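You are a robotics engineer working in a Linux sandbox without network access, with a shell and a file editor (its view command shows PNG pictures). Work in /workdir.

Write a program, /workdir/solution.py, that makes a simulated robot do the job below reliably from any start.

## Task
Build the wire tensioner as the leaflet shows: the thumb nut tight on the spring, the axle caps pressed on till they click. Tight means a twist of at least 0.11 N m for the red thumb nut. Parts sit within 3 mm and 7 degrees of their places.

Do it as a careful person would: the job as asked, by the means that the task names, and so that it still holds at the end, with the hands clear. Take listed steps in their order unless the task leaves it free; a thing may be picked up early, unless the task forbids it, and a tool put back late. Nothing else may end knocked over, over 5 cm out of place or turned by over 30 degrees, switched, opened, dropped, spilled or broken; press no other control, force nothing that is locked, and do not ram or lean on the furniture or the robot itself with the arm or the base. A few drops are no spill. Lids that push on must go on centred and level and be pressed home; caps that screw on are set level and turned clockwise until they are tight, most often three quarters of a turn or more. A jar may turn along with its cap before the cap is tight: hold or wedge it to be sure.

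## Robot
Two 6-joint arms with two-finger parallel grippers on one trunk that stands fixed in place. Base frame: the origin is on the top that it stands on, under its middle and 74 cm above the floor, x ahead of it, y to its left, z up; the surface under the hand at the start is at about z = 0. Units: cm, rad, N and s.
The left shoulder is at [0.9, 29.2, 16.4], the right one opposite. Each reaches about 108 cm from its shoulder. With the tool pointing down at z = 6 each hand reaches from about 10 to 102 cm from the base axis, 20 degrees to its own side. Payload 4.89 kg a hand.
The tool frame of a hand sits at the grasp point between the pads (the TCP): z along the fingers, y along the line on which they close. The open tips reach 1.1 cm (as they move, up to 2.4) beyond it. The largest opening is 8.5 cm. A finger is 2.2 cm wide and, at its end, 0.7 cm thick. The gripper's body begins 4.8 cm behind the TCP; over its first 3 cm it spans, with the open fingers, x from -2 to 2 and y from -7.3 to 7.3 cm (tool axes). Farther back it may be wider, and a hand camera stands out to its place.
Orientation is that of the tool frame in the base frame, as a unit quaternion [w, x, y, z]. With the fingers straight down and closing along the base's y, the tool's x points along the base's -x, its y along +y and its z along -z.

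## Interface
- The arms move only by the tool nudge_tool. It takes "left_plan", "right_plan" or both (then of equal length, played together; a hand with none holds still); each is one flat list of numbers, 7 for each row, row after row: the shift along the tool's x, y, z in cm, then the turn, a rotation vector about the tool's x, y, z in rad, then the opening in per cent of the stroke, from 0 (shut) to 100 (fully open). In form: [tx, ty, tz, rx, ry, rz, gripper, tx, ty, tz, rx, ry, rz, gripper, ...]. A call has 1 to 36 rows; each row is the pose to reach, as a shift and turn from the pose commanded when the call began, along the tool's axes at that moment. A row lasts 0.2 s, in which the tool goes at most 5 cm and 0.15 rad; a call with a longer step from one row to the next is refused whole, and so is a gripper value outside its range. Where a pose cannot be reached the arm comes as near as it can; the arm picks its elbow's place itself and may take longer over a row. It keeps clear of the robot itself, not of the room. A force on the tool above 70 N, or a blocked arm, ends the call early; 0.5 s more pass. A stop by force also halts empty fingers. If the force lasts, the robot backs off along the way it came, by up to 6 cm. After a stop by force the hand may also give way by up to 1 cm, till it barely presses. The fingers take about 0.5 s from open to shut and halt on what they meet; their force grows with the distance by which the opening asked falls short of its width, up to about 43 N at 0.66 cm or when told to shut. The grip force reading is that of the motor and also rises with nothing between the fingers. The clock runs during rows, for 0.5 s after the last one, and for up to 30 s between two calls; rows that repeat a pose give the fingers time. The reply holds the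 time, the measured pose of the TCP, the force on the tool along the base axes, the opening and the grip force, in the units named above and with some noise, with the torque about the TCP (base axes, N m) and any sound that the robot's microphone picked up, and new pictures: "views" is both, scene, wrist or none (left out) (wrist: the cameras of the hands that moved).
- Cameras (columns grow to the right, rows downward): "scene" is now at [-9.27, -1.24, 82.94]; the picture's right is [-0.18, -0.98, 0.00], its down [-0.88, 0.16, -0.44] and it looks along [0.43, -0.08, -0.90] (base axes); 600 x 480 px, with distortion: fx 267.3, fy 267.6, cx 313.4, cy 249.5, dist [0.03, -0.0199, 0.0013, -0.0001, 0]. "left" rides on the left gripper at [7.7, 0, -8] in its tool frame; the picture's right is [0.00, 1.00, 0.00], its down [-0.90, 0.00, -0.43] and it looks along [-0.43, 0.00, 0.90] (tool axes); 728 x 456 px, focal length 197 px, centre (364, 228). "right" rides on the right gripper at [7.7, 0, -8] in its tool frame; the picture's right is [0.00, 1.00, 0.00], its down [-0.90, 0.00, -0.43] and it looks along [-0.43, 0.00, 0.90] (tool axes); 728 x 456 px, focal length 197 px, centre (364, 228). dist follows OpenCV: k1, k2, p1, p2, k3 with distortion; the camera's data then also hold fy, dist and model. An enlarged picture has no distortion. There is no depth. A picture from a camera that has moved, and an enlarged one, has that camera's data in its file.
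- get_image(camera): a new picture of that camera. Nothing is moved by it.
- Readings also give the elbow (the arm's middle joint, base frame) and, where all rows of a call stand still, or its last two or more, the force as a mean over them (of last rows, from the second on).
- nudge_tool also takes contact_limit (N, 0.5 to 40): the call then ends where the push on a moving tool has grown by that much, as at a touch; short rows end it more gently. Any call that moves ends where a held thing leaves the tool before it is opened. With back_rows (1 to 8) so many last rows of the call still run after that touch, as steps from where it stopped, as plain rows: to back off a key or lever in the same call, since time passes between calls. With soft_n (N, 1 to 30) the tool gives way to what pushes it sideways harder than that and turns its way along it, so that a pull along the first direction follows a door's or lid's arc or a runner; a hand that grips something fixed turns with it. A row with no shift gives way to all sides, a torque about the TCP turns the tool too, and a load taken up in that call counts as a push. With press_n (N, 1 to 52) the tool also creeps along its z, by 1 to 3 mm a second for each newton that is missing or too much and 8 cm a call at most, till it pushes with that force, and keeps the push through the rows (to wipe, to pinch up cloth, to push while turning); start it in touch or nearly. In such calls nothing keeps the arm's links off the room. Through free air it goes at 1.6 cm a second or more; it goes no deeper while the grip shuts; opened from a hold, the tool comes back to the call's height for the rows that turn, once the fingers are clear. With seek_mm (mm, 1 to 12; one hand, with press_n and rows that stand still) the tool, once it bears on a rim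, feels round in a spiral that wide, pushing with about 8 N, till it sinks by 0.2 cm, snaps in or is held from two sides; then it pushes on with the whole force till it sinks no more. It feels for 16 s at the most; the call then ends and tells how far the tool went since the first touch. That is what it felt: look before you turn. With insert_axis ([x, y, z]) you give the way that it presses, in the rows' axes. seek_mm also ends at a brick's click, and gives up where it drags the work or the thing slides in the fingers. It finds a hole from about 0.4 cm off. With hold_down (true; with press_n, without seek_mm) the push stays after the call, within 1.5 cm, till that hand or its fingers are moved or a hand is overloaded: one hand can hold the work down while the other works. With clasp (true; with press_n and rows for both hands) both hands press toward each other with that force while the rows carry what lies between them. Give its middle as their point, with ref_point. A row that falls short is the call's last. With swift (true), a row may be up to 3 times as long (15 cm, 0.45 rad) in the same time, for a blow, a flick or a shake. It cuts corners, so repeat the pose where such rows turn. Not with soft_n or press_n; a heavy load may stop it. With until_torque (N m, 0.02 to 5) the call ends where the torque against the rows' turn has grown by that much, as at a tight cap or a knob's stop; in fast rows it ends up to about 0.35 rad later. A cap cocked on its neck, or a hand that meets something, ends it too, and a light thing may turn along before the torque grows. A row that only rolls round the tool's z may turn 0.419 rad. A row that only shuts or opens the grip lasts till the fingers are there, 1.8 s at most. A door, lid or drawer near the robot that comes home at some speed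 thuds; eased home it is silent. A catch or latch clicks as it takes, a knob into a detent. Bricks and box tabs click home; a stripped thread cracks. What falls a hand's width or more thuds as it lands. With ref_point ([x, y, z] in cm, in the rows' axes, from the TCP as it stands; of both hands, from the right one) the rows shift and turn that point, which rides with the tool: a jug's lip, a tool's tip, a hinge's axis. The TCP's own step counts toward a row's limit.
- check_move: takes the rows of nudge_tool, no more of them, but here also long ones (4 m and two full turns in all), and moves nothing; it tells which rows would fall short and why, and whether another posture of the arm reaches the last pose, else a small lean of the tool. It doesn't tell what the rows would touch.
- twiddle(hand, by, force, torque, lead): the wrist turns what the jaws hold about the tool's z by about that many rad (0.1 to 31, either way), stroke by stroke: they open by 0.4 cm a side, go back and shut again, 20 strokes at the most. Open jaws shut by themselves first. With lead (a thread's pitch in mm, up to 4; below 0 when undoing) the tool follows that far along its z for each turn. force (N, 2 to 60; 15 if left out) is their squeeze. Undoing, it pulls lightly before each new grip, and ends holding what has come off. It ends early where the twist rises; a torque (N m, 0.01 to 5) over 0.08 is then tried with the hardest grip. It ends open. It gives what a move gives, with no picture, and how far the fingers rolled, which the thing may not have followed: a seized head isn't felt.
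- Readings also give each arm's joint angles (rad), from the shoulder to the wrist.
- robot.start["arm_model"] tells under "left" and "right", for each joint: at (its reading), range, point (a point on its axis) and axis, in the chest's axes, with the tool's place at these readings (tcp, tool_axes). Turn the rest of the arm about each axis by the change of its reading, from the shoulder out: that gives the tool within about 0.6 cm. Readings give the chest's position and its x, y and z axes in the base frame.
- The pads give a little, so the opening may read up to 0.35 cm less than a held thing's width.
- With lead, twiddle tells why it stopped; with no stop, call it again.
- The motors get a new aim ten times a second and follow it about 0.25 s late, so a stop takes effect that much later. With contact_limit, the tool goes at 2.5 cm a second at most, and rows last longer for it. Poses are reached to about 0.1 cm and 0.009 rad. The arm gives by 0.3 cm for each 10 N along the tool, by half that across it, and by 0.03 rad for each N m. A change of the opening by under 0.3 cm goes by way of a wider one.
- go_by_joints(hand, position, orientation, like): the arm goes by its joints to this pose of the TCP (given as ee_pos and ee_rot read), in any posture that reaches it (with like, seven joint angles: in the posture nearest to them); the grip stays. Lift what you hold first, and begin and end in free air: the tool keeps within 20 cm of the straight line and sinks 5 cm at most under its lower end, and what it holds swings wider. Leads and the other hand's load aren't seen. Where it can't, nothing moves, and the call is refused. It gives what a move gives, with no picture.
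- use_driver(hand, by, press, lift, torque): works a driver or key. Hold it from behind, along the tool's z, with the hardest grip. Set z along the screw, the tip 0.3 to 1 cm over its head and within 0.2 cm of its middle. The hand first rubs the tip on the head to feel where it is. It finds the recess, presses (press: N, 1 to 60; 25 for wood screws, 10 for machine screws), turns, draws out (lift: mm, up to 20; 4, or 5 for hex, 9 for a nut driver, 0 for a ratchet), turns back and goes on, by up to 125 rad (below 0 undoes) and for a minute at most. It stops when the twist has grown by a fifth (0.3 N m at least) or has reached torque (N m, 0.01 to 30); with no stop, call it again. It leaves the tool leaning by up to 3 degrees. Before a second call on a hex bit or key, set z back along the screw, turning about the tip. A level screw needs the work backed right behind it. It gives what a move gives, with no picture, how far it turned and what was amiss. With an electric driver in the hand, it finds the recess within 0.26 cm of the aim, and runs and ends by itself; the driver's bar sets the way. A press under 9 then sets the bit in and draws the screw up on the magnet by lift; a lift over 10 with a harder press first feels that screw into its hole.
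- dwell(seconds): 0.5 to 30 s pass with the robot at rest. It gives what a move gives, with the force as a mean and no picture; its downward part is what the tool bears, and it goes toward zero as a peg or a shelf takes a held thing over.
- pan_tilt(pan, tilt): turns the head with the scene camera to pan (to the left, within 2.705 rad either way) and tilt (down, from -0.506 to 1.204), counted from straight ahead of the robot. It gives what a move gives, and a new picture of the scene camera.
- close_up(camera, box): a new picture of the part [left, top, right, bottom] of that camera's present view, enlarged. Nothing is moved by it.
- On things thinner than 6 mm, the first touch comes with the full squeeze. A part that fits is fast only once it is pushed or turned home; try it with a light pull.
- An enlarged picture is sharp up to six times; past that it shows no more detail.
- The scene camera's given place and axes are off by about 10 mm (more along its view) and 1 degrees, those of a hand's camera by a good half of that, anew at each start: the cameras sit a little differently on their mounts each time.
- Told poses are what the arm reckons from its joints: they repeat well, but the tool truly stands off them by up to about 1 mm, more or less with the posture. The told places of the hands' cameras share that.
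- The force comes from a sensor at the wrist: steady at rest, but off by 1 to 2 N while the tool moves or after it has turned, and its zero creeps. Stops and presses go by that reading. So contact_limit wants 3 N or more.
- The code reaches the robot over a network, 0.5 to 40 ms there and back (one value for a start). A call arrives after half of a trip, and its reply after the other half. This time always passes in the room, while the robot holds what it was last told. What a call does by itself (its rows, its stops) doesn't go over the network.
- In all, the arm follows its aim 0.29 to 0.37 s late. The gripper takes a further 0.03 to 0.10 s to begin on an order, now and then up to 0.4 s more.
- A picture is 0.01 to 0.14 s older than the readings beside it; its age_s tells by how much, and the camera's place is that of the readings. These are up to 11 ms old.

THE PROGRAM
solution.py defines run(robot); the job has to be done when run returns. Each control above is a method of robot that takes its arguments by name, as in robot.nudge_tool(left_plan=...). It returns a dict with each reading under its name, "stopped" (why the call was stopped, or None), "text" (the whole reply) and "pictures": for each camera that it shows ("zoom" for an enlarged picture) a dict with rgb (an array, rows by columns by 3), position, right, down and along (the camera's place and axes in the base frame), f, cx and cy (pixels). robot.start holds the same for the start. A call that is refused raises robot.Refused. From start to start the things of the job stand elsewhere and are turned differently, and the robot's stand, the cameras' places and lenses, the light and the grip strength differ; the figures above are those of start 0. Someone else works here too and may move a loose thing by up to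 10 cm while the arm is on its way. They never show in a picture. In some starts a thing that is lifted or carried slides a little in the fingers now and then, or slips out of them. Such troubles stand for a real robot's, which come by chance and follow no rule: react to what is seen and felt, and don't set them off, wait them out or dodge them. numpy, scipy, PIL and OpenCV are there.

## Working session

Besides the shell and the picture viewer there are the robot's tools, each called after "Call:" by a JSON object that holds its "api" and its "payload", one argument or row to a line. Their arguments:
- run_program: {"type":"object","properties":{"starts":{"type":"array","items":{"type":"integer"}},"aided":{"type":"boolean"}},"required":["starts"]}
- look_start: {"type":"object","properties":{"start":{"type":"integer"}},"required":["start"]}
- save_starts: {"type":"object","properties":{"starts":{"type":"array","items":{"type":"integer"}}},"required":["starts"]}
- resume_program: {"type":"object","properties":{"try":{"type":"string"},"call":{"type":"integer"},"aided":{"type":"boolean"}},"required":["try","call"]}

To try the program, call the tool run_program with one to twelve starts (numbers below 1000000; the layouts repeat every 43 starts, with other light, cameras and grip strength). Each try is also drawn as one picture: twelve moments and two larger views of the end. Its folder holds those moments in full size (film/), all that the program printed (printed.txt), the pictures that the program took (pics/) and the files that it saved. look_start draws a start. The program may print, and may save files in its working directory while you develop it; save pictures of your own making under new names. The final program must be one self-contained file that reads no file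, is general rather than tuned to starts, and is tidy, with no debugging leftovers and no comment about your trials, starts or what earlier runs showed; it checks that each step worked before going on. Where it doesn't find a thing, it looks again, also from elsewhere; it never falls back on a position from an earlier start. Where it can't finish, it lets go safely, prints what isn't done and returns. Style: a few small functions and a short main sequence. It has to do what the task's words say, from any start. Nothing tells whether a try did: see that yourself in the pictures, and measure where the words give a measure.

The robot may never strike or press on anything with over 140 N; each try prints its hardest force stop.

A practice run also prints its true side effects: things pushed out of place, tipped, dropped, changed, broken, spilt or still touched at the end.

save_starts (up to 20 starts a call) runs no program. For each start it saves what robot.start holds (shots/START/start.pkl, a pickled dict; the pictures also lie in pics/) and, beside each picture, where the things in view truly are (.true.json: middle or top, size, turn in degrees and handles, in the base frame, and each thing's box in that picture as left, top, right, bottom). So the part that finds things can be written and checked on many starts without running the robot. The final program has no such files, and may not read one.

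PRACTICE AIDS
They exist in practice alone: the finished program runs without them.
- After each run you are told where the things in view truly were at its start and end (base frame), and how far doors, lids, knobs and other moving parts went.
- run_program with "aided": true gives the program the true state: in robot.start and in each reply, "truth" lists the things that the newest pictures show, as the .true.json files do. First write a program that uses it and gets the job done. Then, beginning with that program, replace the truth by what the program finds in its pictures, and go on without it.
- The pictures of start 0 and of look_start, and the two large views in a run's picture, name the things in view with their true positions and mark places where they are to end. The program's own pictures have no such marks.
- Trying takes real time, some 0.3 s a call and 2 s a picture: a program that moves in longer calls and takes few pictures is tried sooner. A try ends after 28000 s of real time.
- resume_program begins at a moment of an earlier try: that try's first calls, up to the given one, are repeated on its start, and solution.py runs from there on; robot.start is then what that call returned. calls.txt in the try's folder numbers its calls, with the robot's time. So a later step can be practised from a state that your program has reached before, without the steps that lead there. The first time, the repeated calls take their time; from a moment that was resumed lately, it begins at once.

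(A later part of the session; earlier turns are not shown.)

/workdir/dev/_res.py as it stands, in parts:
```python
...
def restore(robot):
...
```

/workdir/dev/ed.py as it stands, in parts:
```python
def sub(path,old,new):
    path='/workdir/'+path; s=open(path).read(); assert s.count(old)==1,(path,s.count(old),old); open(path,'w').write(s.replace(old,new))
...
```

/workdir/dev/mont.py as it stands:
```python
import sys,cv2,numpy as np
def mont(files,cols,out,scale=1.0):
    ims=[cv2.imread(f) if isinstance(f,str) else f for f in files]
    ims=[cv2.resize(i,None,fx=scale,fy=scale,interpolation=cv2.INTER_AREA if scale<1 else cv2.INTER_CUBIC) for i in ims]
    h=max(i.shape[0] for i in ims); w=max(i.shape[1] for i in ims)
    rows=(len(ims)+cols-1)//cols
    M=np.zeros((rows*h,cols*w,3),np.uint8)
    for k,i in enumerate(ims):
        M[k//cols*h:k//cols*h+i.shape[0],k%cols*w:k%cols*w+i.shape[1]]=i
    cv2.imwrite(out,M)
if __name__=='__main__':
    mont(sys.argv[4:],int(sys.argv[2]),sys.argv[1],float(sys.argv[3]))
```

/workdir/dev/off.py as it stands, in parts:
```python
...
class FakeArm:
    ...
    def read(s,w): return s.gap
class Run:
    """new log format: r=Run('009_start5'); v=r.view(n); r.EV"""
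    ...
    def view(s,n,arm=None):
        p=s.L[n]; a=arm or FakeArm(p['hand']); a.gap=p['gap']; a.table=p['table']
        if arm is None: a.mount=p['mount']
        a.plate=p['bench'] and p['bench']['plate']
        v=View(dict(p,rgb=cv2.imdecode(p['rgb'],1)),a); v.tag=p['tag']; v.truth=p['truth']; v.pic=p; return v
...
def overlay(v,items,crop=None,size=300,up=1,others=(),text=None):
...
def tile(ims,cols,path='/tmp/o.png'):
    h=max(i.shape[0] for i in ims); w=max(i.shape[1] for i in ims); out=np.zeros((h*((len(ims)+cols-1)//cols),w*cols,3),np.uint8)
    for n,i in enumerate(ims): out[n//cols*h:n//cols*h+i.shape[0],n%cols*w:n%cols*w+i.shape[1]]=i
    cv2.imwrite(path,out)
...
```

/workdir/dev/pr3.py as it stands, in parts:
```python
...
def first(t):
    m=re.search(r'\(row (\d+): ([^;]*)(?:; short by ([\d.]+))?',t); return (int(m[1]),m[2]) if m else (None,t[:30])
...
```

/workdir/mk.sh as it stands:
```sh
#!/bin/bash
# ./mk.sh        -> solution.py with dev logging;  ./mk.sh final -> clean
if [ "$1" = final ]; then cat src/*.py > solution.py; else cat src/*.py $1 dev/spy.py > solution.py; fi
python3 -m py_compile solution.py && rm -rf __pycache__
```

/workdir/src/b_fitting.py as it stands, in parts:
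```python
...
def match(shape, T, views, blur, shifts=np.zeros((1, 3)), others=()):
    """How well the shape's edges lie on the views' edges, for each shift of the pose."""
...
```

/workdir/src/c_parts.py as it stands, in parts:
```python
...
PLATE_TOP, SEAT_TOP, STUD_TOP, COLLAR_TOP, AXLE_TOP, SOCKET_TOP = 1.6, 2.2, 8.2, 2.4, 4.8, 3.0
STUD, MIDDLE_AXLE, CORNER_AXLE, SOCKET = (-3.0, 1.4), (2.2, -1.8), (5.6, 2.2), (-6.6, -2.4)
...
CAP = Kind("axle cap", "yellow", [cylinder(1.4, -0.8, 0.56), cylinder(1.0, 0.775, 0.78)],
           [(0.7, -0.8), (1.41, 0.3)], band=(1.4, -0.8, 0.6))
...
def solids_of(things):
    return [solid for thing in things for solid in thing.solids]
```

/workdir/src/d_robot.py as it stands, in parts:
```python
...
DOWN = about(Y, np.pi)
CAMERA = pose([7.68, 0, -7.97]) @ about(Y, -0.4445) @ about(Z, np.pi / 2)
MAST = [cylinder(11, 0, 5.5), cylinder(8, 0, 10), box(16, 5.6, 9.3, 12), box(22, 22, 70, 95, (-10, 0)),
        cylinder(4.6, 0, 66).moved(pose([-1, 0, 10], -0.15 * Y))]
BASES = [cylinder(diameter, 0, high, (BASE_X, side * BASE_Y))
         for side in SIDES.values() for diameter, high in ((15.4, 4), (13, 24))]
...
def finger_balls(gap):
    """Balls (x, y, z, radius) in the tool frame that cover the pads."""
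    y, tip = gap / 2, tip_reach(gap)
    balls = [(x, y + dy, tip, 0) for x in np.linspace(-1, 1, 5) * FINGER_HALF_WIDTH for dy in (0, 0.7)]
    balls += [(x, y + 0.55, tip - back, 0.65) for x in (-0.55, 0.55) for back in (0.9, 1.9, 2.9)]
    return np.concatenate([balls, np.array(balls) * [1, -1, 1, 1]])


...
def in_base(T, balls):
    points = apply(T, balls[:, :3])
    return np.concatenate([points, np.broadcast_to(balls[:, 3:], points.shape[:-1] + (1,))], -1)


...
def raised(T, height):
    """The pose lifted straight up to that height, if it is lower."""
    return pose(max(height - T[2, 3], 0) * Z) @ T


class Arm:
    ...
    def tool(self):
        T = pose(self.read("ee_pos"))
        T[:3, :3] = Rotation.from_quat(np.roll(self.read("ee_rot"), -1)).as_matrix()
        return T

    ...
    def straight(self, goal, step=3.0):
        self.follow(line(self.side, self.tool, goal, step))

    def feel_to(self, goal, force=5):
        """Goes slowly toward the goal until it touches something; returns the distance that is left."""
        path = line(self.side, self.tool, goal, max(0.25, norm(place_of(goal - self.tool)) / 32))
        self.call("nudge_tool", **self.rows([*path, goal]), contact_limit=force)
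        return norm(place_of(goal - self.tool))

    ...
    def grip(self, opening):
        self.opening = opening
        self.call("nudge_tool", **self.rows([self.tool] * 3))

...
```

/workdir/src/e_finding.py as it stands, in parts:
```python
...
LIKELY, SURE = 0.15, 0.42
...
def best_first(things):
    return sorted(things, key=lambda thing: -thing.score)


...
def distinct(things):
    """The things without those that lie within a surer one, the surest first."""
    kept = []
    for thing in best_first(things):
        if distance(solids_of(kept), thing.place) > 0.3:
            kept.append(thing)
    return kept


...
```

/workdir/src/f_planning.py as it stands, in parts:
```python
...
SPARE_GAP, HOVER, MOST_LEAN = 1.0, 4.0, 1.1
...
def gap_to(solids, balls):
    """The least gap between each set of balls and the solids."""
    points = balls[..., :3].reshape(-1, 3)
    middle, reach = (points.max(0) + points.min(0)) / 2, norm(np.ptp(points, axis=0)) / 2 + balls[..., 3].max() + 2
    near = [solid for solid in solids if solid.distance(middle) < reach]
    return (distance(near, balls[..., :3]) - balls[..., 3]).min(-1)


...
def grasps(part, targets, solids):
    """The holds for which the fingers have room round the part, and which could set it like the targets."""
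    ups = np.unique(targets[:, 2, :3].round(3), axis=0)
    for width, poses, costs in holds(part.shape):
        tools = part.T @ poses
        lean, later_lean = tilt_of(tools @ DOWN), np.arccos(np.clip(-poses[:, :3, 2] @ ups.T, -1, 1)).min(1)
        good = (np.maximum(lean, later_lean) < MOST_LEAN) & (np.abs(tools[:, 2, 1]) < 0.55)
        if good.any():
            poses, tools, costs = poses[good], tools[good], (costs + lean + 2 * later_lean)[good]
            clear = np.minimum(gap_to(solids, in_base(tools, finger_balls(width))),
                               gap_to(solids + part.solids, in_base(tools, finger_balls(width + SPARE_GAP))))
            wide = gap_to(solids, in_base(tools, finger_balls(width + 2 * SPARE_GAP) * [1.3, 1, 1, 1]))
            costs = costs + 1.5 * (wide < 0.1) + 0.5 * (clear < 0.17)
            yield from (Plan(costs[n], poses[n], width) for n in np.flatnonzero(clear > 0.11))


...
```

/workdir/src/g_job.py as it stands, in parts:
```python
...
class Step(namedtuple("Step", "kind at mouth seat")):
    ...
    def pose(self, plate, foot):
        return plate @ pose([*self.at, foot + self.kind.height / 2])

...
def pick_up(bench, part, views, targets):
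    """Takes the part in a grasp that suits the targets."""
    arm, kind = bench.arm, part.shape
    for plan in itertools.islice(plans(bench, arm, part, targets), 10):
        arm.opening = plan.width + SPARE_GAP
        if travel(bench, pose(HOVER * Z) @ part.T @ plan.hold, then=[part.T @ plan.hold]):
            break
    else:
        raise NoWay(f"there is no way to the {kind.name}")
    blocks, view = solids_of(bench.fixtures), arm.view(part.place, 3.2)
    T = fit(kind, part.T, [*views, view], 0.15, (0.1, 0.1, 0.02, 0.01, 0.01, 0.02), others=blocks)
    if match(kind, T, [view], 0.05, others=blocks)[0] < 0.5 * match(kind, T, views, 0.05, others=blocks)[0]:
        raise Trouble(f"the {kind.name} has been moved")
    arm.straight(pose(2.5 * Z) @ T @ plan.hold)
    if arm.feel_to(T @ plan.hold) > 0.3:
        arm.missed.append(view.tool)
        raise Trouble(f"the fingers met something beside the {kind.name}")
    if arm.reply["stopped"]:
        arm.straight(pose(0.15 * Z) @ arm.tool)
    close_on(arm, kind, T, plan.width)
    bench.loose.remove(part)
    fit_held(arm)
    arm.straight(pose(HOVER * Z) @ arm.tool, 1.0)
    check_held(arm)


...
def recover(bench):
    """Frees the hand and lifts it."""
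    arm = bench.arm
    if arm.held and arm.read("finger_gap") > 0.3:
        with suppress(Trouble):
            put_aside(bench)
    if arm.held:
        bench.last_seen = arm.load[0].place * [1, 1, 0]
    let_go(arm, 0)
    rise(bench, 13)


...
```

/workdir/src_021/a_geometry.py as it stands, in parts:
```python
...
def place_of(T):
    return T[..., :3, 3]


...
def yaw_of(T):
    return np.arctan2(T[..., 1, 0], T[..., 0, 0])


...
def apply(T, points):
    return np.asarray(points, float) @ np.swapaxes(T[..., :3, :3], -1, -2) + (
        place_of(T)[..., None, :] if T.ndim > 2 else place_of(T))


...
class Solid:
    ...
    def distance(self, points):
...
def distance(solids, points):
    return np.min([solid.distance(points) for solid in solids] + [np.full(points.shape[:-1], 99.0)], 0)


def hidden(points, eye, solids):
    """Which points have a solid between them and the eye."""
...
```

View /tmp/o.png

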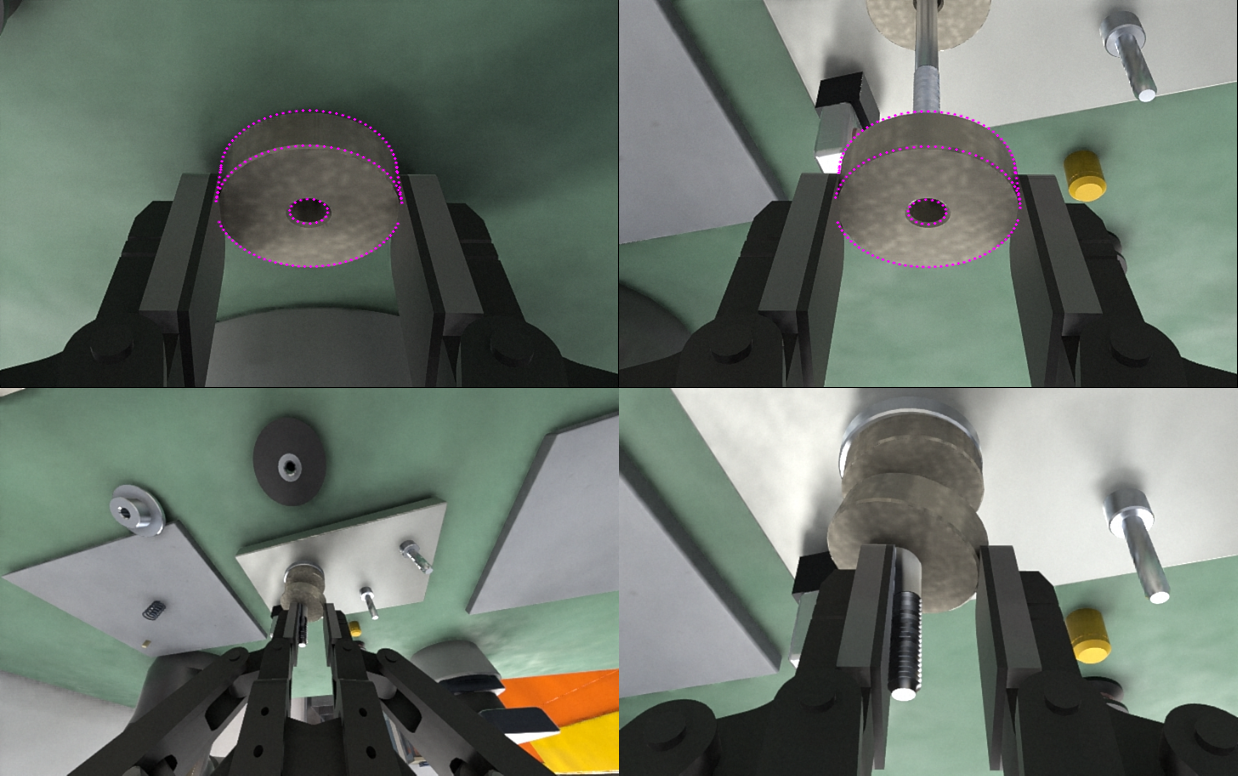

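```bash
cd /workdir; grep -A28 "^372" runs/024_start32/log.txt | cut -c1-230 | head -36; echo; grep -A22 "^365" runs/024_start21/log.txt | cut -c1-230 | head -30; echo;  grep -A12 "^174" runs/024_start34/log.txt | cut -c1-230 | head -20
```

```text
372  707   foot 0.0 0.54 pic 117
372  707 ===== axle cap real 1147
379  719   renew #12 inspect 1.2s axle cap 0.63 [ 7.9 -2.7  0.8] tilt 0 err [-0.06 -0.04  0.  ] true tilt 0
379  719   way ('right', 0) 10.1s
382  731 !! TROUBLE in build/fetch/pick_up : the axle cap has been moved
385  735 ===== axle cap real 1185
388  738   plate [-0.01 -0.06] -0.002 0.62 pic 121
389  738   foot None 0.31 pic 122
402  763   renew #13 inspect 1.4s axle cap 0.65 [ 7.9 -2.7  0.8] tilt 0 err [-0.06 -0.05  0.  ] true tilt 0
402  763   way ('right', 0) 7.9s
405  776 !! TROUBLE in build/fetch/pick_up : the axle cap has been moved
408  780 ===== axle cap real 1242
411  782   plate [-0.01 -0.01] -0.000 0.59 pic 126
412  782   foot None 0.31 pic 127
425  808   renew #14 inspect 1.2s axle cap 0.63 [ 7.9 -2.8  0.8] tilt 0 err [-0.06 -0.06  0.  ] true tilt 0
425  808   way ('left', 0) 7.7s
430  831 use left
437  844   renew #15 inspect 1.4s axle cap 0.62 [ 8.1 -2.8  0.8] tilt 0 err [ 0.13 -0.06  0.  ] true tilt 0
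437  844   way ('left', 0) 8.2s
444  863   held 0.02 [ 0.02  0.   -0.01] [ 0.   -0.01  0.  ] 0.42 pic 133 err [ 0.05  0.01 -0.04]
445  865   pick (array([0.69, 0.  , 2.  ]), 'pitch 30', 'lean 30', 'gap', 1.37, 43.9)
448  868   held 0.00 [0. 0. 0.] [0. 0. 0.] 0.49 pic 134 err [ 0.04 -0.04  0.04]
449  868   plate [-0.12 -0.03] -0.007 0.56 pic 135
451  871     nudge_t ['contact_limit'] row 8 (left hand): touch [29.52, -6.59, 6.63]
451  871   in axle cap foot 0.07 post-part [-0.04 -0.    0.02]
452  873     nudge_t ['press_n']  heard: snap [29.53, -6.6, 6.52]
456  878   plate [0.01 0.02] 0.001 0.54 pic 136
457  878   foot -0.05 0.63 pic 137
459  883 END done 10 real 1377 pics 138

365  712   foot 0.1 0.61 pic 119
365  712 ===== axle cap real 1167
372  724   renew #11 inspect 1.2s axle cap 0.57 [6.9 7.8 0.8] tilt 0 err [-0.07  0.07  0.  ] true tilt 0
372  724   way ('left', 0) 2.0s
376  737 !! TROUBLE in build/fetch/pick_up : the axle cap has been moved
379  742 ===== axle cap real 1199
382  744   plate [0.02 0.04] 0.002 0.65 pic 123
383  744   foot None 0.34 pic 124
395  765   renew #12 inspect 0.0s 
398  768   renew #13 inspect 0.1s 
410  775   renew #14 survey 0.9s axle cap 0.65 [ 9.2 -1.6  0.8] tilt 0 err [0.07 0.13 0.  ] true tilt 0
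417  788   renew #15 inspect 1.2s axle cap 0.66 [ 9.1 -1.6  0.8] tilt 0 err [0.02 0.05 0.  ] true tilt 0
417  788   way ('left', 0) 9.1s
424  808   held 0.02 [ 0.   -0.02 -0.  ] [-0.    0.01 -0.  ] 0.49 pic 137 err [-0.12  0.01  0.05]
425  810   pick (array([ 0.61, -0.02,  2.05]), 'pitch 30', 'lean 29', 'gap', 1.39, 41.7)
428  813   held 0.00 [0. 0. 0.] [-0. -0. -0.] 0.53 pic 138 err [-0.02 -0.07  0.08]
429  813   plate [-0.09 -0.03] -0.006 0.57 pic 139
431  817     nudge_t ['contact_limit'] row 8 (left hand): touch [29.52, 3.68, 6.61]
431  817   in axle cap foot 0.04 post-part [-0.04 -0.02  0.02]
432  819     nudge_t ['press_n']  heard: snap [29.51, 3.66, 6.47]
436  823   plate [0.07 0.03] 0.001 0.56 pic 140
437  823   foot 0.0 0.64 pic 141
439  828 END done 10 real 1321 pics 142

174  311   foot 0.05 0.54 pic 55
174  311 ===== pressure disc real 559
181  321   renew #5 inspect 9.4s thumb nut 0.72 [15.6  4.5  0.6] tilt 0 err [ 0.18 -0.03 -0.07] true tilt 0 | pressure disc 0.55 [8.5 4.8 0.6] tilt 0 err [0.11 0.01 0.  ] true tilt 0 | large pulley 0.17 [7.4 4.6 2.2] tilt 90 FALSE
181  321 !! TROUBLE in build/fetch/best_way : there is no way to take the pressure disc
184  336 ===== pressure disc real 601
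187  338   plate [-0.04  0.01] -0.001 0.57 pic 58
188  338   foot None 0.26 pic 59
200  362   renew #6 inspect 6.6s pressure disc 0.55 [8.5 4.8 0.6] tilt 0 err [ 0.13 -0.02  0.  ] true tilt 0
200  362   way ('right', 0) 9.0s
208  391   held 0.05 [0.04 0.02 0.01] [ 0.   -0.02 -0.  ] 0.43 pic 63 err [-0.09 -0.03 -0.04]
209  393   pick (array([0.71, 0.02, 2.45]), 'pitch 15', 'lean 14', 'gap', 1.96, 26.6)
212  396   held 0.00 [0. 0. 0.] [-0. -0. -0.] 0.44 pic 64 err [-0.19 -0.01 -0.03]
213  396   plate [ 0.02 -0.01] -0.002 0.57 pic 65
215  401     nudge_t ['contact_limit'] row 21 (right hand): touch [29.62, 1.35, 6.77]
```

Call:
{"api": "resume_program", "payload": {
  "try": "024_start28",
  "call": 168,
  "aided": true
}}

```text
start 28: the program ran to its end; ended at 303 s after 2 calls; force stops 0; side effects: tensioner felt is still touched; picture: runs/026_start28/film.png
truly, at the start (base frame, cm): felt pad middle [17.6, 27.2, 1.3], turned 153.0 degrees; felt pad middle [7.1, 6.3, 0.5], turned 125.0 degrees; pressure disc middle [31.9, 27.5, 1.1], turned -177.0 degrees; brake spring middle [23.3, 33.9, 1.7], turned -48.0 degrees; large wire pulley middle [31.5, 15.8, 0.6], turned -11.0 degrees; small wire pulley middle [7.2, 13.8, 0.6], turned -168.0 degrees; wire guide middle [14.8, -0.1, 2.6], turned 107.0 degrees; red thumb nut middle [35.4, 41.6, 0.7], turned -49.0 degrees; axle cap middle [29.5, -23.0, 0.8], turned -161.0 degrees; axle cap middle [12.9, 13.4, 0.8], turned -41.0 degrees; tensioner leaflet middle [46.9, 16.6, 13.3], turned -95.0 degrees; tensioner plate middle [22.0, 14.0, 4.1], turned -90.0 degrees; pulley board middle [20.9, -9.7, 1.1], turned -88.0 degrees; brake board middle [22.0, 35.5, 0.8], turned -90.0 degrees
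truly, at the end (base frame, cm): felt pad middle [23.4, 17.0, 2.7], turned 144.0 degrees; felt pad middle [23.4, 16.9, 9.9], turned 70.0 degrees; pressure disc middle [31.9, 27.5, 1.1], turned -177.0 degrees; brake spring middle [23.3, 33.9, 1.7], turned -48.0 degrees; large wire pulley middle [31.5, 15.8, 0.6], turned -11.0 degrees; small wire pulley middle [7.2, 13.8, 0.6], turned -168.0 degrees; wire guide middle [19.6, 20.6, 3.4], turned 90.0 degrees; red thumb nut middle [35.4, 41.6, 0.7], turned -49.0 degrees; axle cap middle [12.9, 13.4, 0.8], turned -41.0 degrees; tensioner plate middle [22.0, 14.0, 4.1], turned -90.0 degrees; brake board middle [22.0, 35.5, 0.8], turned -90.0 degrees; tensioner leaflet middle [46.9, 16.6, 13.3], turned -95.0 degrees; pulley board middle [20.9, -9.7, 1.1], turned -88.0 degrees
t: 303.0
left_ee_pos: [-5.91, 19.08, 70.93]
left_ee_rot: [0.002, 0.68, 0.733, 0.002]
left_force: [-0.9, -0.7, 3.4]
left_ft_torque: [0.18, -0.16, 0.02]
left_finger_gap: 8.53
left_grip_force: 0.1
left_joint angles: [1.511, -0.061, 0.0, 0.449, 0.387, 1.576, 0.016]
left_elbow: [5.09, 44.6, 58.81]
right_ee_pos: [23.51, 16.86, 12.24]
right_ee_rot: [-0.022, 0.983, -0.131, -0.13]
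right_force: [-0.2, 0.1, -0.6]
right_ft_torque: [-0.03, 0.01, -0.03]
right_finger_gap: 3.35
right_grip_force: 40.7
right_joint angles: [0.96, 0.389, 0.0, 1.695, 2.0, 1.319, -1.927]
right_elbow: [14.71, -28.39, 55.69]
right joints allow a turn about the tool's z of: [4.887, -1.047]
chest position: [-0.01, 0.0, 16.4]
chest axes: [[1.0, 0.0, 0.0], [0.0, 1.0, 0.0], [0.0, 0.0, 1.0]]
```

```bash
cd /workdir; python3 - <<'EOF'
exec(open('/workdir/dev/off.py').read())
r=Run('024_start32')
for n in range(118,134): print(n,r.L[n]['call'],r.L[n]['tag'],r.L[n]['hand'])
T=pose([7.9,-2.72,0.8])
ims=[overlay(r.view(n),[(CAP,T)],up=0.6,text=str(n)) for n in (118,119,120,123,124,125)]
tile(ims,3)
EOF
```

```text
118 375 build/fetch/inspect right
119 379 build/fetch/inspect right
120 382 build/fetch/pick_up right
121 388 build/grip_on_post/over_post/foot_height/track_plate right
122 389 build/grip_on_post/over_post/foot_height right
123 398 build/fetch/inspect right
124 402 build/fetch/inspect right
125 405 build/fetch/pick_up right
126 411 build/grip_on_post/over_post/foot_height/track_plate right
127 412 build/grip_on_post/over_post/foot_height right
128 421 build/fetch/inspect right
129 425 build/fetch/inspect right
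130 433 build/fetch/inspect left
131 437 build/fetch/inspect left
132 440 build/fetch/pick_up left
133 444 build/fetch/pick_up left
```

View /tmp/o.png

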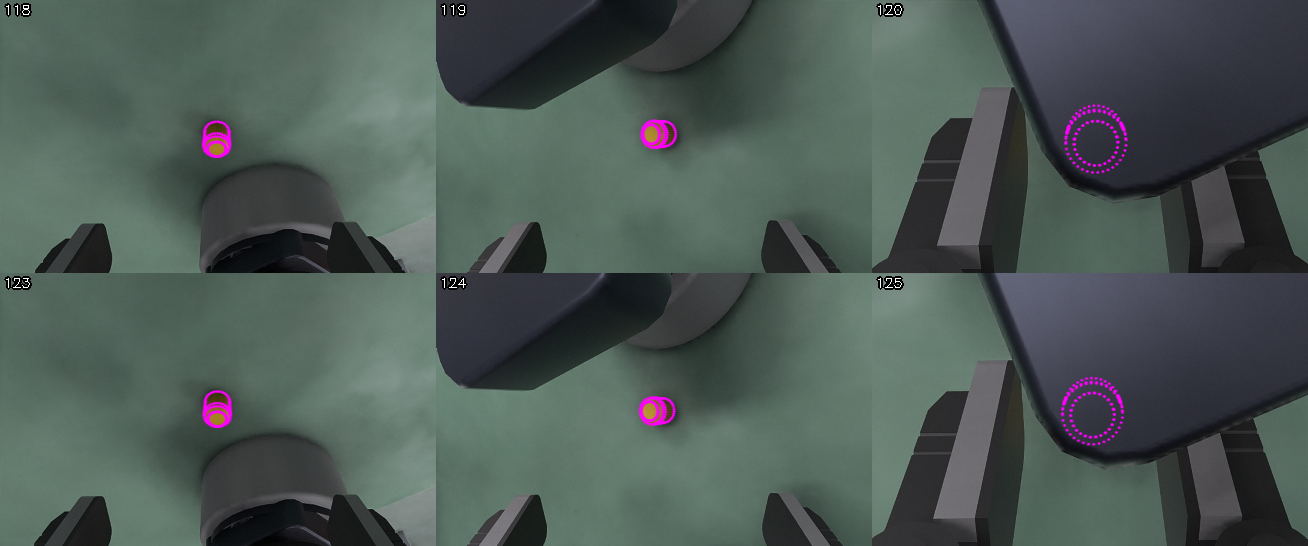

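```bash
cd /workdir; cat > /tmp/e.py <<'EOF'
from ed import *
sub('src/f_planning.py','''            costs = costs + 1.5 * (wide < 0.1) + 0.5 * (clear < 0.17)
''','''            blind = sum(hidden(place_of(tools @ CAMERA) + up * Z, part.place, MAST + BASES) for up in (0, HOVER))
            costs = costs + 1.5 * (wide < 0.1) + 0.5 * (clear < 0.17) + 2 * blind
''')
sub('src/g_job.py','''    blocks, view = solids_of(bench.fixtures), arm.view(part.place, 3.2)
''','''    blocks, view = solids_of(bench.fixtures) + MAST + BASES, arm.view(part.place, 3.2)
''')
sub('src/g_job.py','''    if match(kind, T, [view], 0.05, others=blocks)[0] < 0.5 * match(kind, T, views, 0.05, others=blocks)[0]:
        raise''','''    now, before = (match(kind, T, some, 0.05, others=blocks)[0] for some in ([view], views))
    if now < 0.5 * before and not hidden(part.place[None], place_of(view.camera), MAST + BASES)[0]:
        arm.missed.append(view.tool)
        raise''')
sub('src/g_job.py','''    """Frees the hand and lifts it."""
    arm = bench.arm
    if arm.held and arm.read("finger_gap") > 0.3:
''','''    """Frees the hand and lifts it; fingers that may have shut on a post or a fitted part open where they are."""
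    arm, gap = bench.arm, bench.arm.read("finger_gap")
    caught = gap_to(solids_of(bench.fixtures + bench.fitted), in_base(arm.tool, finger_balls(gap))) < 0.5
    if arm.held and gap > 0.3 and not caught:
''')
sub('src/e_finding.py','''    """The things without those that lie within a surer one, the surest first."""
    kept = []
    for thing in best_first(things):
        if distance(solids_of(kept), thing.place) > 0.3:
''','''    """The things without those that lie within a surer one, or are doubtful and overlap one; the surest first."""
    kept = []
    for thing in best_first(things):
        overlaps = thing.score < SURE and distance(solids_of(kept), apply(thing.T, thing.shape.skin)).min() < -0.1
        if distance(solids_of(kept), thing.place) > 0.3 and not overlaps:
''')
EOF
PYTHONPATH=/workdir/dev python3 /tmp/e.py
cat > /tmp/body.py <<'EOF'
def devrun(robot):
    bench=restore(robot); arm=bench.arm
    arm.opening=3
    top=apply(arm.plate,[*STUD,STUD_TOP])
    T=pose(top+[0,0,5],yaw_of(arm.tool@DOWN)*Z)@DOWN
    arm.straight(raised(arm.tool,14)); arm.straight(T); arm.straight(pose(-4.3*Z)@T)
    arm.grip(0); r=robot.dwell(seconds=1); print(r[arm.name+'_force'],r[arm.name+'_finger_gap'])
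    print('left',arm.feel_to(pose(2*Z)@arm.tool),arm.reply['stopped']); r=robot.dwell(seconds=1); print(r[arm.name+'_force'],r[arm.name+'_ee_pos'])
    arm.straight(pose(4*Z)@arm.tool,1); r=robot.dwell(seconds=1); print(r[arm.name+'_force'],r[arm.name+'_ee_pos'])
EOF
python3 dev/mkres.py 024_start28 121 /tmp/body.py; ./mk.sh dev/_res.py
```

```text
(no output)
```

Call:
{"api": "resume_program", "payload": {
  "try": "024_start28",
  "call": 121,
  "aided": true
}}

```text
start 28: the program ran to its end; ended at 234 s after 10 calls; force stops 0; side effects: none; picture: runs/027_start28/film.png
truly, at the start (base frame, cm): felt pad middle [17.6, 27.2, 1.3], turned 153.0 degrees; felt pad middle [7.1, 6.3, 0.5], turned 125.0 degrees; pressure disc middle [31.9, 27.5, 1.1], turned -177.0 degrees; brake spring middle [23.3, 33.9, 1.7], turned -48.0 degrees; large wire pulley middle [31.5, 15.8, 0.6], turned -11.0 degrees; small wire pulley middle [7.2, 13.8, 0.6], turned -168.0 degrees; wire guide middle [14.8, -0.1, 2.6], turned 107.0 degrees; red thumb nut middle [35.4, 41.6, 0.7], turned -49.0 degrees; axle cap middle [29.5, -23.0, 0.8], turned -161.0 degrees; axle cap middle [12.9, 13.4, 0.8], turned -41.0 degrees; tensioner leaflet middle [46.9, 16.6, 13.3], turned -95.0 degrees; tensioner plate middle [22.0, 14.0, 4.1], turned -90.0 degrees; pulley board middle [20.9, -9.7, 1.1], turned -88.0 degrees; brake board middle [22.0, 35.5, 0.8], turned -90.0 degrees
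truly, at the end (base frame, cm): felt pad middle [17.6, 27.2, 1.3], turned 153.0 degrees; felt pad middle [7.1, 6.3, 0.5], turned 125.0 degrees; pressure disc middle [31.9, 27.5, 1.1], turned -177.0 degrees; brake spring middle [23.3, 33.9, 1.7], turned -48.0 degrees; large wire pulley middle [31.5, 15.8, 0.6], turned -11.0 degrees; small wire pulley middle [7.2, 13.8, 0.6], turned -168.0 degrees; wire guide middle [20.4, 20.8, 3.4], turned 88.0 degrees; red thumb nut middle [35.4, 41.6, 0.7], turned -49.0 degrees; axle cap middle [12.9, 13.4, 0.8], turned -41.0 degrees; tensioner plate middle [22.5, 14.1, 4.1], turned -92.0 degrees; brake board middle [22.0, 35.5, 0.8], turned -90.0 degrees; tensioner leaflet middle [46.9, 16.6, 13.3], turned -95.0 degrees; pulley board middle [20.9, -9.7, 1.1], turned -88.0 degrees
[0.2, -0.6, 0.9] 0.57
left 2.0 stopped in row 3 (right hand): the force on the tool changed by as much as was asked; the commanded pose now lies on the row's line, as far along as the tool got
[-0.2, 0.3, 0.0] [23.26, 17.0, 8.92]
CRASH ^^^^^^^^^^
  File "solution.py", line 575, in follow
    raise Trouble(f"the {self.name} arm did not get there: {stopped or 'it fell short'}")
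<run_path>.Trouble: the right arm did not get there: stopped in row 6 (right hand): the held thing left the tool; the commanded pose is now the measured one
```

```bash
cd /workdir; ./mk.sh
```

```text
(no output)
```

Call:
{"api": "run_program", "payload": {
  "starts": [71,75,66,67,68,69,72,73],
  "aided": true
}}

```text
start 71: the program ran to its end; ended at 833 s after 426 calls; force stops 0; side effects: none; picture: runs/028_start71/film.png
truly, at the start (base frame, cm): felt pad middle [17.6, 27.2, 1.3], turned 153.0 degrees; felt pad middle [7.1, 6.3, 0.5], turned 125.0 degrees; pressure disc middle [31.9, 27.5, 1.1], turned -177.0 degrees; brake spring middle [23.3, 33.9, 1.7], turned -48.0 degrees; large wire pulley middle [31.5, 15.8, 0.6], turned -11.0 degrees; small wire pulley middle [7.2, 13.8, 0.6], turned -168.0 degrees; wire guide middle [14.8, -0.1, 2.6], turned 107.0 degrees; red thumb nut middle [35.4, 41.6, 0.7], turned -49.0 degrees; axle cap middle [29.5, -23.0, 0.8], turned -161.0 degrees; axle cap middle [12.9, 13.4, 0.8], turned -41.0 degrees; tensioner leaflet middle [46.9, 16.5, 13.3], turned -95.0 degrees; pulley board middle [20.9, -9.7, 1.1], turned -88.0 degrees; tensioner plate middle [22.0, 14.0, 4.1], turned -90.0 degrees; grease tin middle [61.0, -36.0, 3.0], turned -78.0 degrees
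truly, at the end (base frame, cm): felt pad middle [23.4, 17.0, 2.6], turned 134.0 degrees; felt pad middle [23.3, 17.1, 3.5], turned -36.0 degrees; pressure disc middle [23.3, 17.0, 4.6], turned 152.0 degrees; brake spring middle [23.2, 17.1, 6.1], turned -48.0 degrees; large wire pulley middle [20.2, 11.8, 3.0], turned -46.0 degrees; small wire pulley middle [24.2, 8.5, 3.0], turned -51.0 degrees; wire guide middle [19.5, 20.6, 3.4], turned 91.0 degrees; red thumb nut middle [23.3, 17.1, 7.6], turned -119.0 degrees; axle cap middle [24.2, 8.5, 4.5], turned -147.0 degrees; axle cap middle [20.2, 11.8, 4.5], turned -40.0 degrees; pulley board middle [20.9, -9.7, 1.1], turned -88.0 degrees; tensioner leaflet middle [46.9, 16.5, 13.3], turned -95.0 degrees; tensioner plate middle [22.0, 14.1, 4.1], turned -90.0 degrees
the wire tensioner is built

start 75: the program ran to its end; ended at 744 s after 381 calls; force stops 0; side effects: none; picture: runs/028_start75/film.png
truly, at the start (base frame, cm): felt pad middle [34.8, 14.3, 1.3], turned 122.0 degrees; felt pad middle [28.8, 19.9, 1.3], turned 43.0 degrees; pressure disc middle [12.5, 7.6, 0.6], turned 5.0 degrees; brake spring middle [35.7, -1.0, 0.9], turned -2.0 degrees; large wire pulley middle [19.9, -21.8, 1.4], turned -125.0 degrees; small wire pulley middle [46.2, -28.5, 0.6], turned 68.0 degrees; wire guide middle [39.7, -11.6, 1.8], turned 23.0 degrees; red thumb nut middle [19.8, 26.7, 1.2], turned -13.0 degrees; axle cap middle [39.0, 6.2, 0.8], turned 23.0 degrees; tensioner leaflet middle [53.3, -1.0, 13.3], turned -94.0 degrees; grease tin middle [66.0, -51.0, 3.0], turned -78.0 degrees; flux tin middle [59.0, -59.0, 1.8], turned -78.0 degrees; brake board middle [29.5, 20.9, 0.8],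 turned -85.0 degrees; varnish tin middle [64.0, 52.0, 6.0], turned -78.0 degrees
truly, at the end (base frame, cm): felt pad middle [28.5, 2.0, 3.5], turned 119.0 degrees; felt pad middle [28.5, 2.0, 2.6], turned 37.0 degrees; pressure disc middle [28.4, 2.0, 4.6], turned -20.0 degrees; brake spring middle [28.5, 1.9, 6.1], turned 2.0 degrees; large wire pulley middle [25.2, -3.2, 3.0], turned -138.0 degrees; small wire pulley middle [29.2, -6.6, 3.0], turned 10.0 degrees; wire guide middle [24.6, 5.6, 3.4], turned 89.0 degrees; red thumb nut middle [28.4, 2.0, 7.6], turned -58.0 degrees; axle cap middle [25.2, -3.2, 4.5], turned -5.0 degrees; axle cap middle [29.2, -6.6, 4.5], turned -35.0 degrees; tensioner plate middle [27.0, -1.0, 4.1], turned -90.0 degrees; tensioner leaflet middle [53.3, -1.0, 13.3], turned -94.0 degrees; pulley board middle [25.1, -25.3, 1.1], turned -88.0 degrees; brake board middle [29.5, 20.9, 0.8], turned -85.0 degrees
the wire tensioner is built

start 66: the program ran to its end; ended at 809 s after 418 calls; force stops 0; side effects: none; picture: runs/028_start66/film.png
truly, at the start (base frame, cm): felt pad middle [42.6, 35.4, 0.5], turned -50.0 degrees; felt pad middle [45.0, 28.2, 0.5], turned -83.0 degrees; pressure disc middle [31.1, 19.0, 1.4], turned -44.0 degrees; brake spring middle [23.3, 37.6, 0.9], turned 50.0 degrees; large wire pulley middle [37.8, -29.2, 0.6], turned 2.0 degrees; small wire pulley middle [12.9, -24.4, 0.6], turned -44.0 degrees; wire guide middle [36.0, 1.4, 1.8], turned -20.0 degrees; red thumb nut middle [23.0, 31.0, 1.5], turned 5.0 degrees; axle cap middle [35.4, -7.5, 0.8], turned -33.0 degrees; tensioner leaflet middle [51.3, -1.0, 13.3], turned -92.0 degrees; varnish tin middle [64.0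, 52.0, 6.0], turned -78.0 degrees; tensioner plate middle [27.0, -1.0, 4.1], turned -90.0 degrees; pulley board middle [27.0, -22.5, 1.1], turned -90.0 degrees; brake board middle [24.2, 22.3, 0.8], turned -86.0 degrees
truly, at the end (base frame, cm): felt pad middle [28.4, 2.0, 2.6], turned -91.0 degrees; felt pad middle [28.3, 2.0, 3.5], turned -167.0 degrees; pressure disc middle [28.4, 2.0, 4.6], turned -62.0 degrees; brake spring middle [28.3, 2.2, 6.1], turned 33.0 degrees; large wire pulley middle [25.2, -3.2, 3.0], turned 28.0 degrees; small wire pulley middle [29.2, -6.6, 3.0], turned -83.0 degrees; wire guide middle [24.5, 5.6, 3.4], turned -90.0 degrees; red thumb nut middle [28.4, 2.0, 7.6], turned -32.0 degrees; axle cap middle [25.2, -3.2, 4.5], turned 4.0 degrees; axle cap middle [29.2, -6.6, 4.5], turned -36.0 degrees; tensioner plate middle [27.0, -1.0, 4.1], turned -90.0 degrees; tensioner leaflet middle [51.3, -1.0, 13.3], turned -92.0 degrees; pulley board middle [27.0, -22.5, 1.1], turned -90.0 degrees; brake board middle [24.2, 22.3, 0.8], turned -86.0 degrees
the wire tensioner is built

start 67: the program ran to its end; ended at 755 s after 381 calls; force stops 0; side effects: none; picture: runs/028_start67/film.png
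truly, at the start (base frame, cm): felt pad middle [30.6, 10.6, 1.3], turned 8.0 degrees; pressure disc middle [26.9, 36.5, 0.6], turned 132.0 degrees; brake spring middle [2.7, 8.1, 0.9], turned 100.0 degrees; large wire pulley middle [12.3, 3.4, 0.6], turned -156.0 degrees; wire guide middle [33.5, -29.2, 2.6], turned 59.0 degrees; red thumb nut middle [31.5, 15.5, 1.5], turned -96.0 degrees; axle cap middle [31.7, -18.9, 1.6], turned 24.0 degrees; tensioner leaflet middle [53.1, -0.1, 13.3], turned -80.0 degrees; varnish tin middle [64.0, 52.0, 6.0], turned -78.0 degrees; brake board middle [27.0, 20.5, 0.8], turned -90.0 degrees; pulley board middle [27.7, -21.2, 1.1], turned -89.0 degrees; tensioner plate middle [27.0, -1.0, 4.1], turned -90.0 degrees
truly, at the end (base frame, cm): felt pad middle [28.4, 2.0, 2.6], turned 146.0 degrees; felt pad middle [28.4, 2.0, 3.5], turned 11.0 degrees; pressure disc middle [28.3, 2.0, 4.6], turned 120.0 degrees; large wire pulley middle [25.2, -3.2, 3.0], turned 131.0 degrees; small wire pulley middle [29.2, -6.6, 3.0], turned 113.0 degrees; wire guide middle [24.6, 5.6, 3.4], turned 91.0 degrees; red thumb nut middle [28.4, 2.0, 7.6], turned -122.0 degrees; axle cap middle [25.2, -3.2, 4.5], turned 30.0 degrees; axle cap middle [29.2, -6.6, 4.5], turned -169.0 degrees; tensioner plate middle [27.0, -1.0, 4.1], turned -90.0 degrees; tensioner leaflet middle [53.1, -0.1, 13.3], turned -80.0 degrees; pulley board middle [27.7, -21.2, 1.1], turned -89.0 degrees; brake board middle [27.0, 20.5, 0.8], turned -90.0 degrees
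the wire tensioner is built

start 68: the program ran to its end; ended at 810 s after 442 calls; force stops 0; side effects: none; picture: runs/028_start68/film.png
truly, at the start (base frame, cm): felt pad middle [40.7, 23.7, 0.5], turned -103.0 degrees; felt pad middle [25.7, 21.8, 1.3], turned -115.0 degrees; pressure disc middle [8.6, 11.2, 0.6], turned 106.0 degrees; large wire pulley middle [13.3, 2.5, 0.6], turned 19.0 degrees; small wire pulley middle [35.7, -18.9, 1.4], turned 96.0 degrees; wire guide middle [14.1, -20.2, 1.8], turned 169.0 degrees; red thumb nut middle [12.3, -12.5, 0.7], turned 34.0 degrees; axle cap middle [20.8, -13.9, 1.6], turned 7.0 degrees; axle cap middle [29.8, -28.7, 1.6], turned -105.0 degrees; tensioner leaflet middle [52.4, -3.1, 13.3], turned -86.0 degrees; pulley board middle [28.9, -23.4, 1.1], turned -89.0 degrees; brake board middle [27.0, 20.5, 0.8], turned -90.0 degrees; varnish tin middle [64.0, 52.0, 6.0], turned -78.0 degrees
truly, at the end (base frame, cm): felt pad middle [28.4, 2.1, 2.6], turned -101.0 degrees; felt pad middle [28.5, 2.0, 3.5], turned -139.0 degrees; pressure disc middle [28.4, 2.0, 4.6], turned 117.0 degrees; brake spring middle [28.4, 2.1, 6.1], turned -153.0 degrees; large wire pulley middle [25.2, -3.2, 3.0], turned 57.0 degrees; small wire pulley middle [29.3, -6.5, 3.0], turned 9.0 degrees; wire guide middle [24.6, 5.6, 3.4], turned -91.0 degrees; red thumb nut middle [28.4, 2.1, 7.6], turned 34.0 degrees; axle cap middle [29.2, -6.5, 4.5], turned 23.0 degrees; axle cap middle [25.2, -3.2, 4.5], turned -100.0 degrees; tensioner plate middle [27.0, -0.9, 4.1], turned -90.0 degrees; tensioner leaflet middle [52.4, -3.1, 13.3], turned -86.0 degrees; pulley board middle [28.9, -23.4, 1.1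], turned -89.0 degrees; brake board middle [27.0, 20.5, 0.8], turned -90.0 degrees
setback: the left arm did not get there: stopped in row 8 (left hand): the held thing left the tool; the commanded pose is now the measured one
the wire tensioner is built

start 69: the program ran to its end; ended at 877 s after 450 calls; force stops 0; side effects: none; picture: runs/028_start69/film.png
truly, at the start (base frame, cm): felt pad middle [25.4, 30.2, 1.3], turned 150.0 degrees; felt pad middle [27.7, 15.5, 1.3], turned 82.0 degrees; pressure disc middle [16.8, 12.5, 1.4], turned 43.0 degrees; large wire pulley middle [17.0, -4.5, 0.6], turned 170.0 degrees; small wire pulley middle [10.4, -20.7, 0.6], turned -166.0 degrees; wire guide middle [27.8, -24.3, 2.6], turned 165.0 degrees; red thumb nut middle [11.2, 0.3, 0.7], turned -59.0 degrees; grease tin middle [66.0, -51.0, 3.0], turned -78.0 degrees; tensioner leaflet middle [52.3, -0.9, 13.3], turned -98.0 degrees; flux tin middle [59.0, -59.0, 1.8], turned -78.0 degrees; brake board middle [24.7, 21.0, 0.8], turned -90.0 degrees; varnish tin middle [64.0, 52.0, 6.0], turned -78.0 degrees
truly, at the end (base frame, cm): felt pad middle [28.4, 2.1, 2.6], turned 137.0 degrees; felt pad middle [28.4, 2.1, 3.5], turned 72.0 degrees; pressure disc middle [28.4, 2.2, 4.6], turned 33.0 degrees; brake spring middle [28.4, 2.1, 6.1], turned -176.0 degrees; large wire pulley middle [25.2, -3.1, 3.0], turned 150.0 degrees; small wire pulley middle [29.3, -6.5, 3.0], turned -90.0 degrees; wire guide middle [24.5, 5.7, 3.4], turned -90.0 degrees; red thumb nut middle [28.3, 2.1, 7.6], turned -50.0 degrees; axle cap middle [25.2, -3.1, 4.5], turned -172.0 degrees; axle cap middle [29.2, -6.5, 4.5], turned 3.0 degrees; tensioner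 plate middle [27.0, -0.9, 4.1], turned -89.0 degrees; tensioner leaflet middle [52.3, -0.9, 13.3], turned -98.0 degrees; pulley board middle [28.0, -22.2, 1.1], turned -90.0 degrees; brake board middle [24.7, 21.0, 0.8], turned -90.0 degrees
setback: the thumb nut has been moved
the wire tensioner is built

start 72: the program ran to its end; ended at 771 s after 403 calls; force stops 0; side effects: none; picture: runs/028_start72/film.png
truly, at the start (base frame, cm): felt pad middle [33.1, 22.8, 1.3], turned 100.0 degrees; felt pad middle [10.7, 20.0, 0.5], turned -85.0 degrees; pressure disc middle [48.3, 30.7, 0.6], turned -109.0 degrees; large wire pulley middle [24.3, -39.8, 0.6], turned 140.0 degrees; small wire pulley middle [15.3, 1.8, 0.6], turned 68.0 degrees; wire guide middle [26.2, -23.9, 2.6], turned -151.0 degrees; red thumb nut middle [10.8, -12.6, 0.7], turned 42.0 degrees; axle cap middle [18.8, 8.6, 0.8], turned 142.0 degrees; axle cap middle [24.0, -13.6, 1.6], turned -136.0 degrees; tensioner leaflet middle [51.2, -2.8, 13.3], turned -94.0 degrees; varnish tin middle [64.0, 52.0, 6.0], turned -78.0 degrees; pulley board middle [28.6, -21.5, 1.1], turned -94.0 degrees; brake board middle [26.4, 23.3, 0.8], turned -92.0 degrees; grease tin middle [66.0, -51.0, 3.0], turned -78.0 degrees
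truly, at the end (base frame, cm): felt pad middle [28.5, 2.0, 3.5], turned 100.0 degrees; felt pad middle [28.4, 2.0, 2.6], turned -105.0 degrees; pressure disc middle [28.4, 2.0, 4.6], turned -151.0 degrees; brake spring middle [28.5, 2.1, 6.1], turned 19.0 degrees; large wire pulley middle [25.2, -3.2, 3.0], turned 167.0 degrees; small wire pulley middle [29.2, -6.6, 3.0], turned 73.0 degrees; wire guide middle [24.6, 5.6, 3.4], turned -90.0 degrees; red thumb nut middle [28.4, 2.0, 7.6], turned 26.0 degrees; axle cap middle [29.2, -6.6, 4.5], turned 142.0 degrees; axle cap middle [25.2, -3.2, 4.5], turned -129.0 degrees; tensioner plate middle [27.0, -1.0, 4.1], turned -90.0 degrees; tensioner leaflet middle [51.2, -2.8, 13.3], turned -94.0 degrees; pulley board middle [28.6, -21.5, 1.1], turned -94.0 degrees; brake board middle [26.4, 23.3, 0.8], turned -92.0 degrees
the wire tensioner is built

start 73: the program ran to its end; ended at 828 s after 407 calls; force stops 0; side effects: none; picture: runs/028_start73/film.png
truly, at the start (base frame, cm): felt pad middle [17.4, 15.6, 0.5], turned -8.0 degrees; felt pad middle [26.5, 35.2, 1.3], turned -84.0 degrees; pressure disc middle [11.7, 4.7, 0.6], turned 43.0 degrees; brake spring middle [37.2, 13.8, 0.9], turned -121.0 degrees; large wire pulley middle [6.3, -10.0, 0.6], turned 160.0 degrees; wire guide middle [17.7, 4.4, 1.8], turned 40.0 degrees; red thumb nut middle [35.4, 46.5, 0.7], turned 106.0 degrees; axle cap middle [12.1, 12.2, 0.8], turned -48.0 degrees; grease tin middle [66.0, -41.0, 3.0], turned -78.0 degrees; tensioner leaflet middle [53.5, 8.8, 13.3], turned -84.0 degrees; flux tin middle [59.0, -49.0, 1.8], turned -78.0 degrees; varnish tin middle [64.0, 62.0, 6.0], turned -78.0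 degrees; brake board middle [28.5, 30.0, 0.8], turned -97.0 degrees
truly, at the end (base frame, cm): felt pad middle [28.3, 11.9, 2.6], turned -19.0 degrees; felt pad middle [28.3, 12.0, 3.5], turned -86.0 degrees; pressure disc middle [28.3, 12.0, 4.6], turned 24.0 degrees; brake spring middle [28.4, 12.0, 6.1], turned -120.0 degrees; large wire pulley middle [25.0, 6.8, 3.0], turned -178.0 degrees; small wire pulley middle [28.9, 3.3, 3.0], turned 67.0 degrees; wire guide middle [24.5, 15.6, 3.4], turned 89.0 degrees; red thumb nut middle [28.3, 11.9, 7.6], turned 9.0 degrees; axle cap middle [29.0, 3.3, 4.5], turned 0.0 degrees; axle cap middle [25.0, 6.8, 4.5], turned -64.0 degrees; tensioner plate middle [26.8, 9.0, 4.1], turned -91.0 degrees; tensioner leaflet middle [53.5, 8.8, 13.3], turned -84.0 degrees; pulley board middle [28.3, -13.1, 1.1], turned -85.0 degrees; brake board middle [28.5, 30.0, 0.8], turned -97.0 degrees
the wire tensioner is built
```

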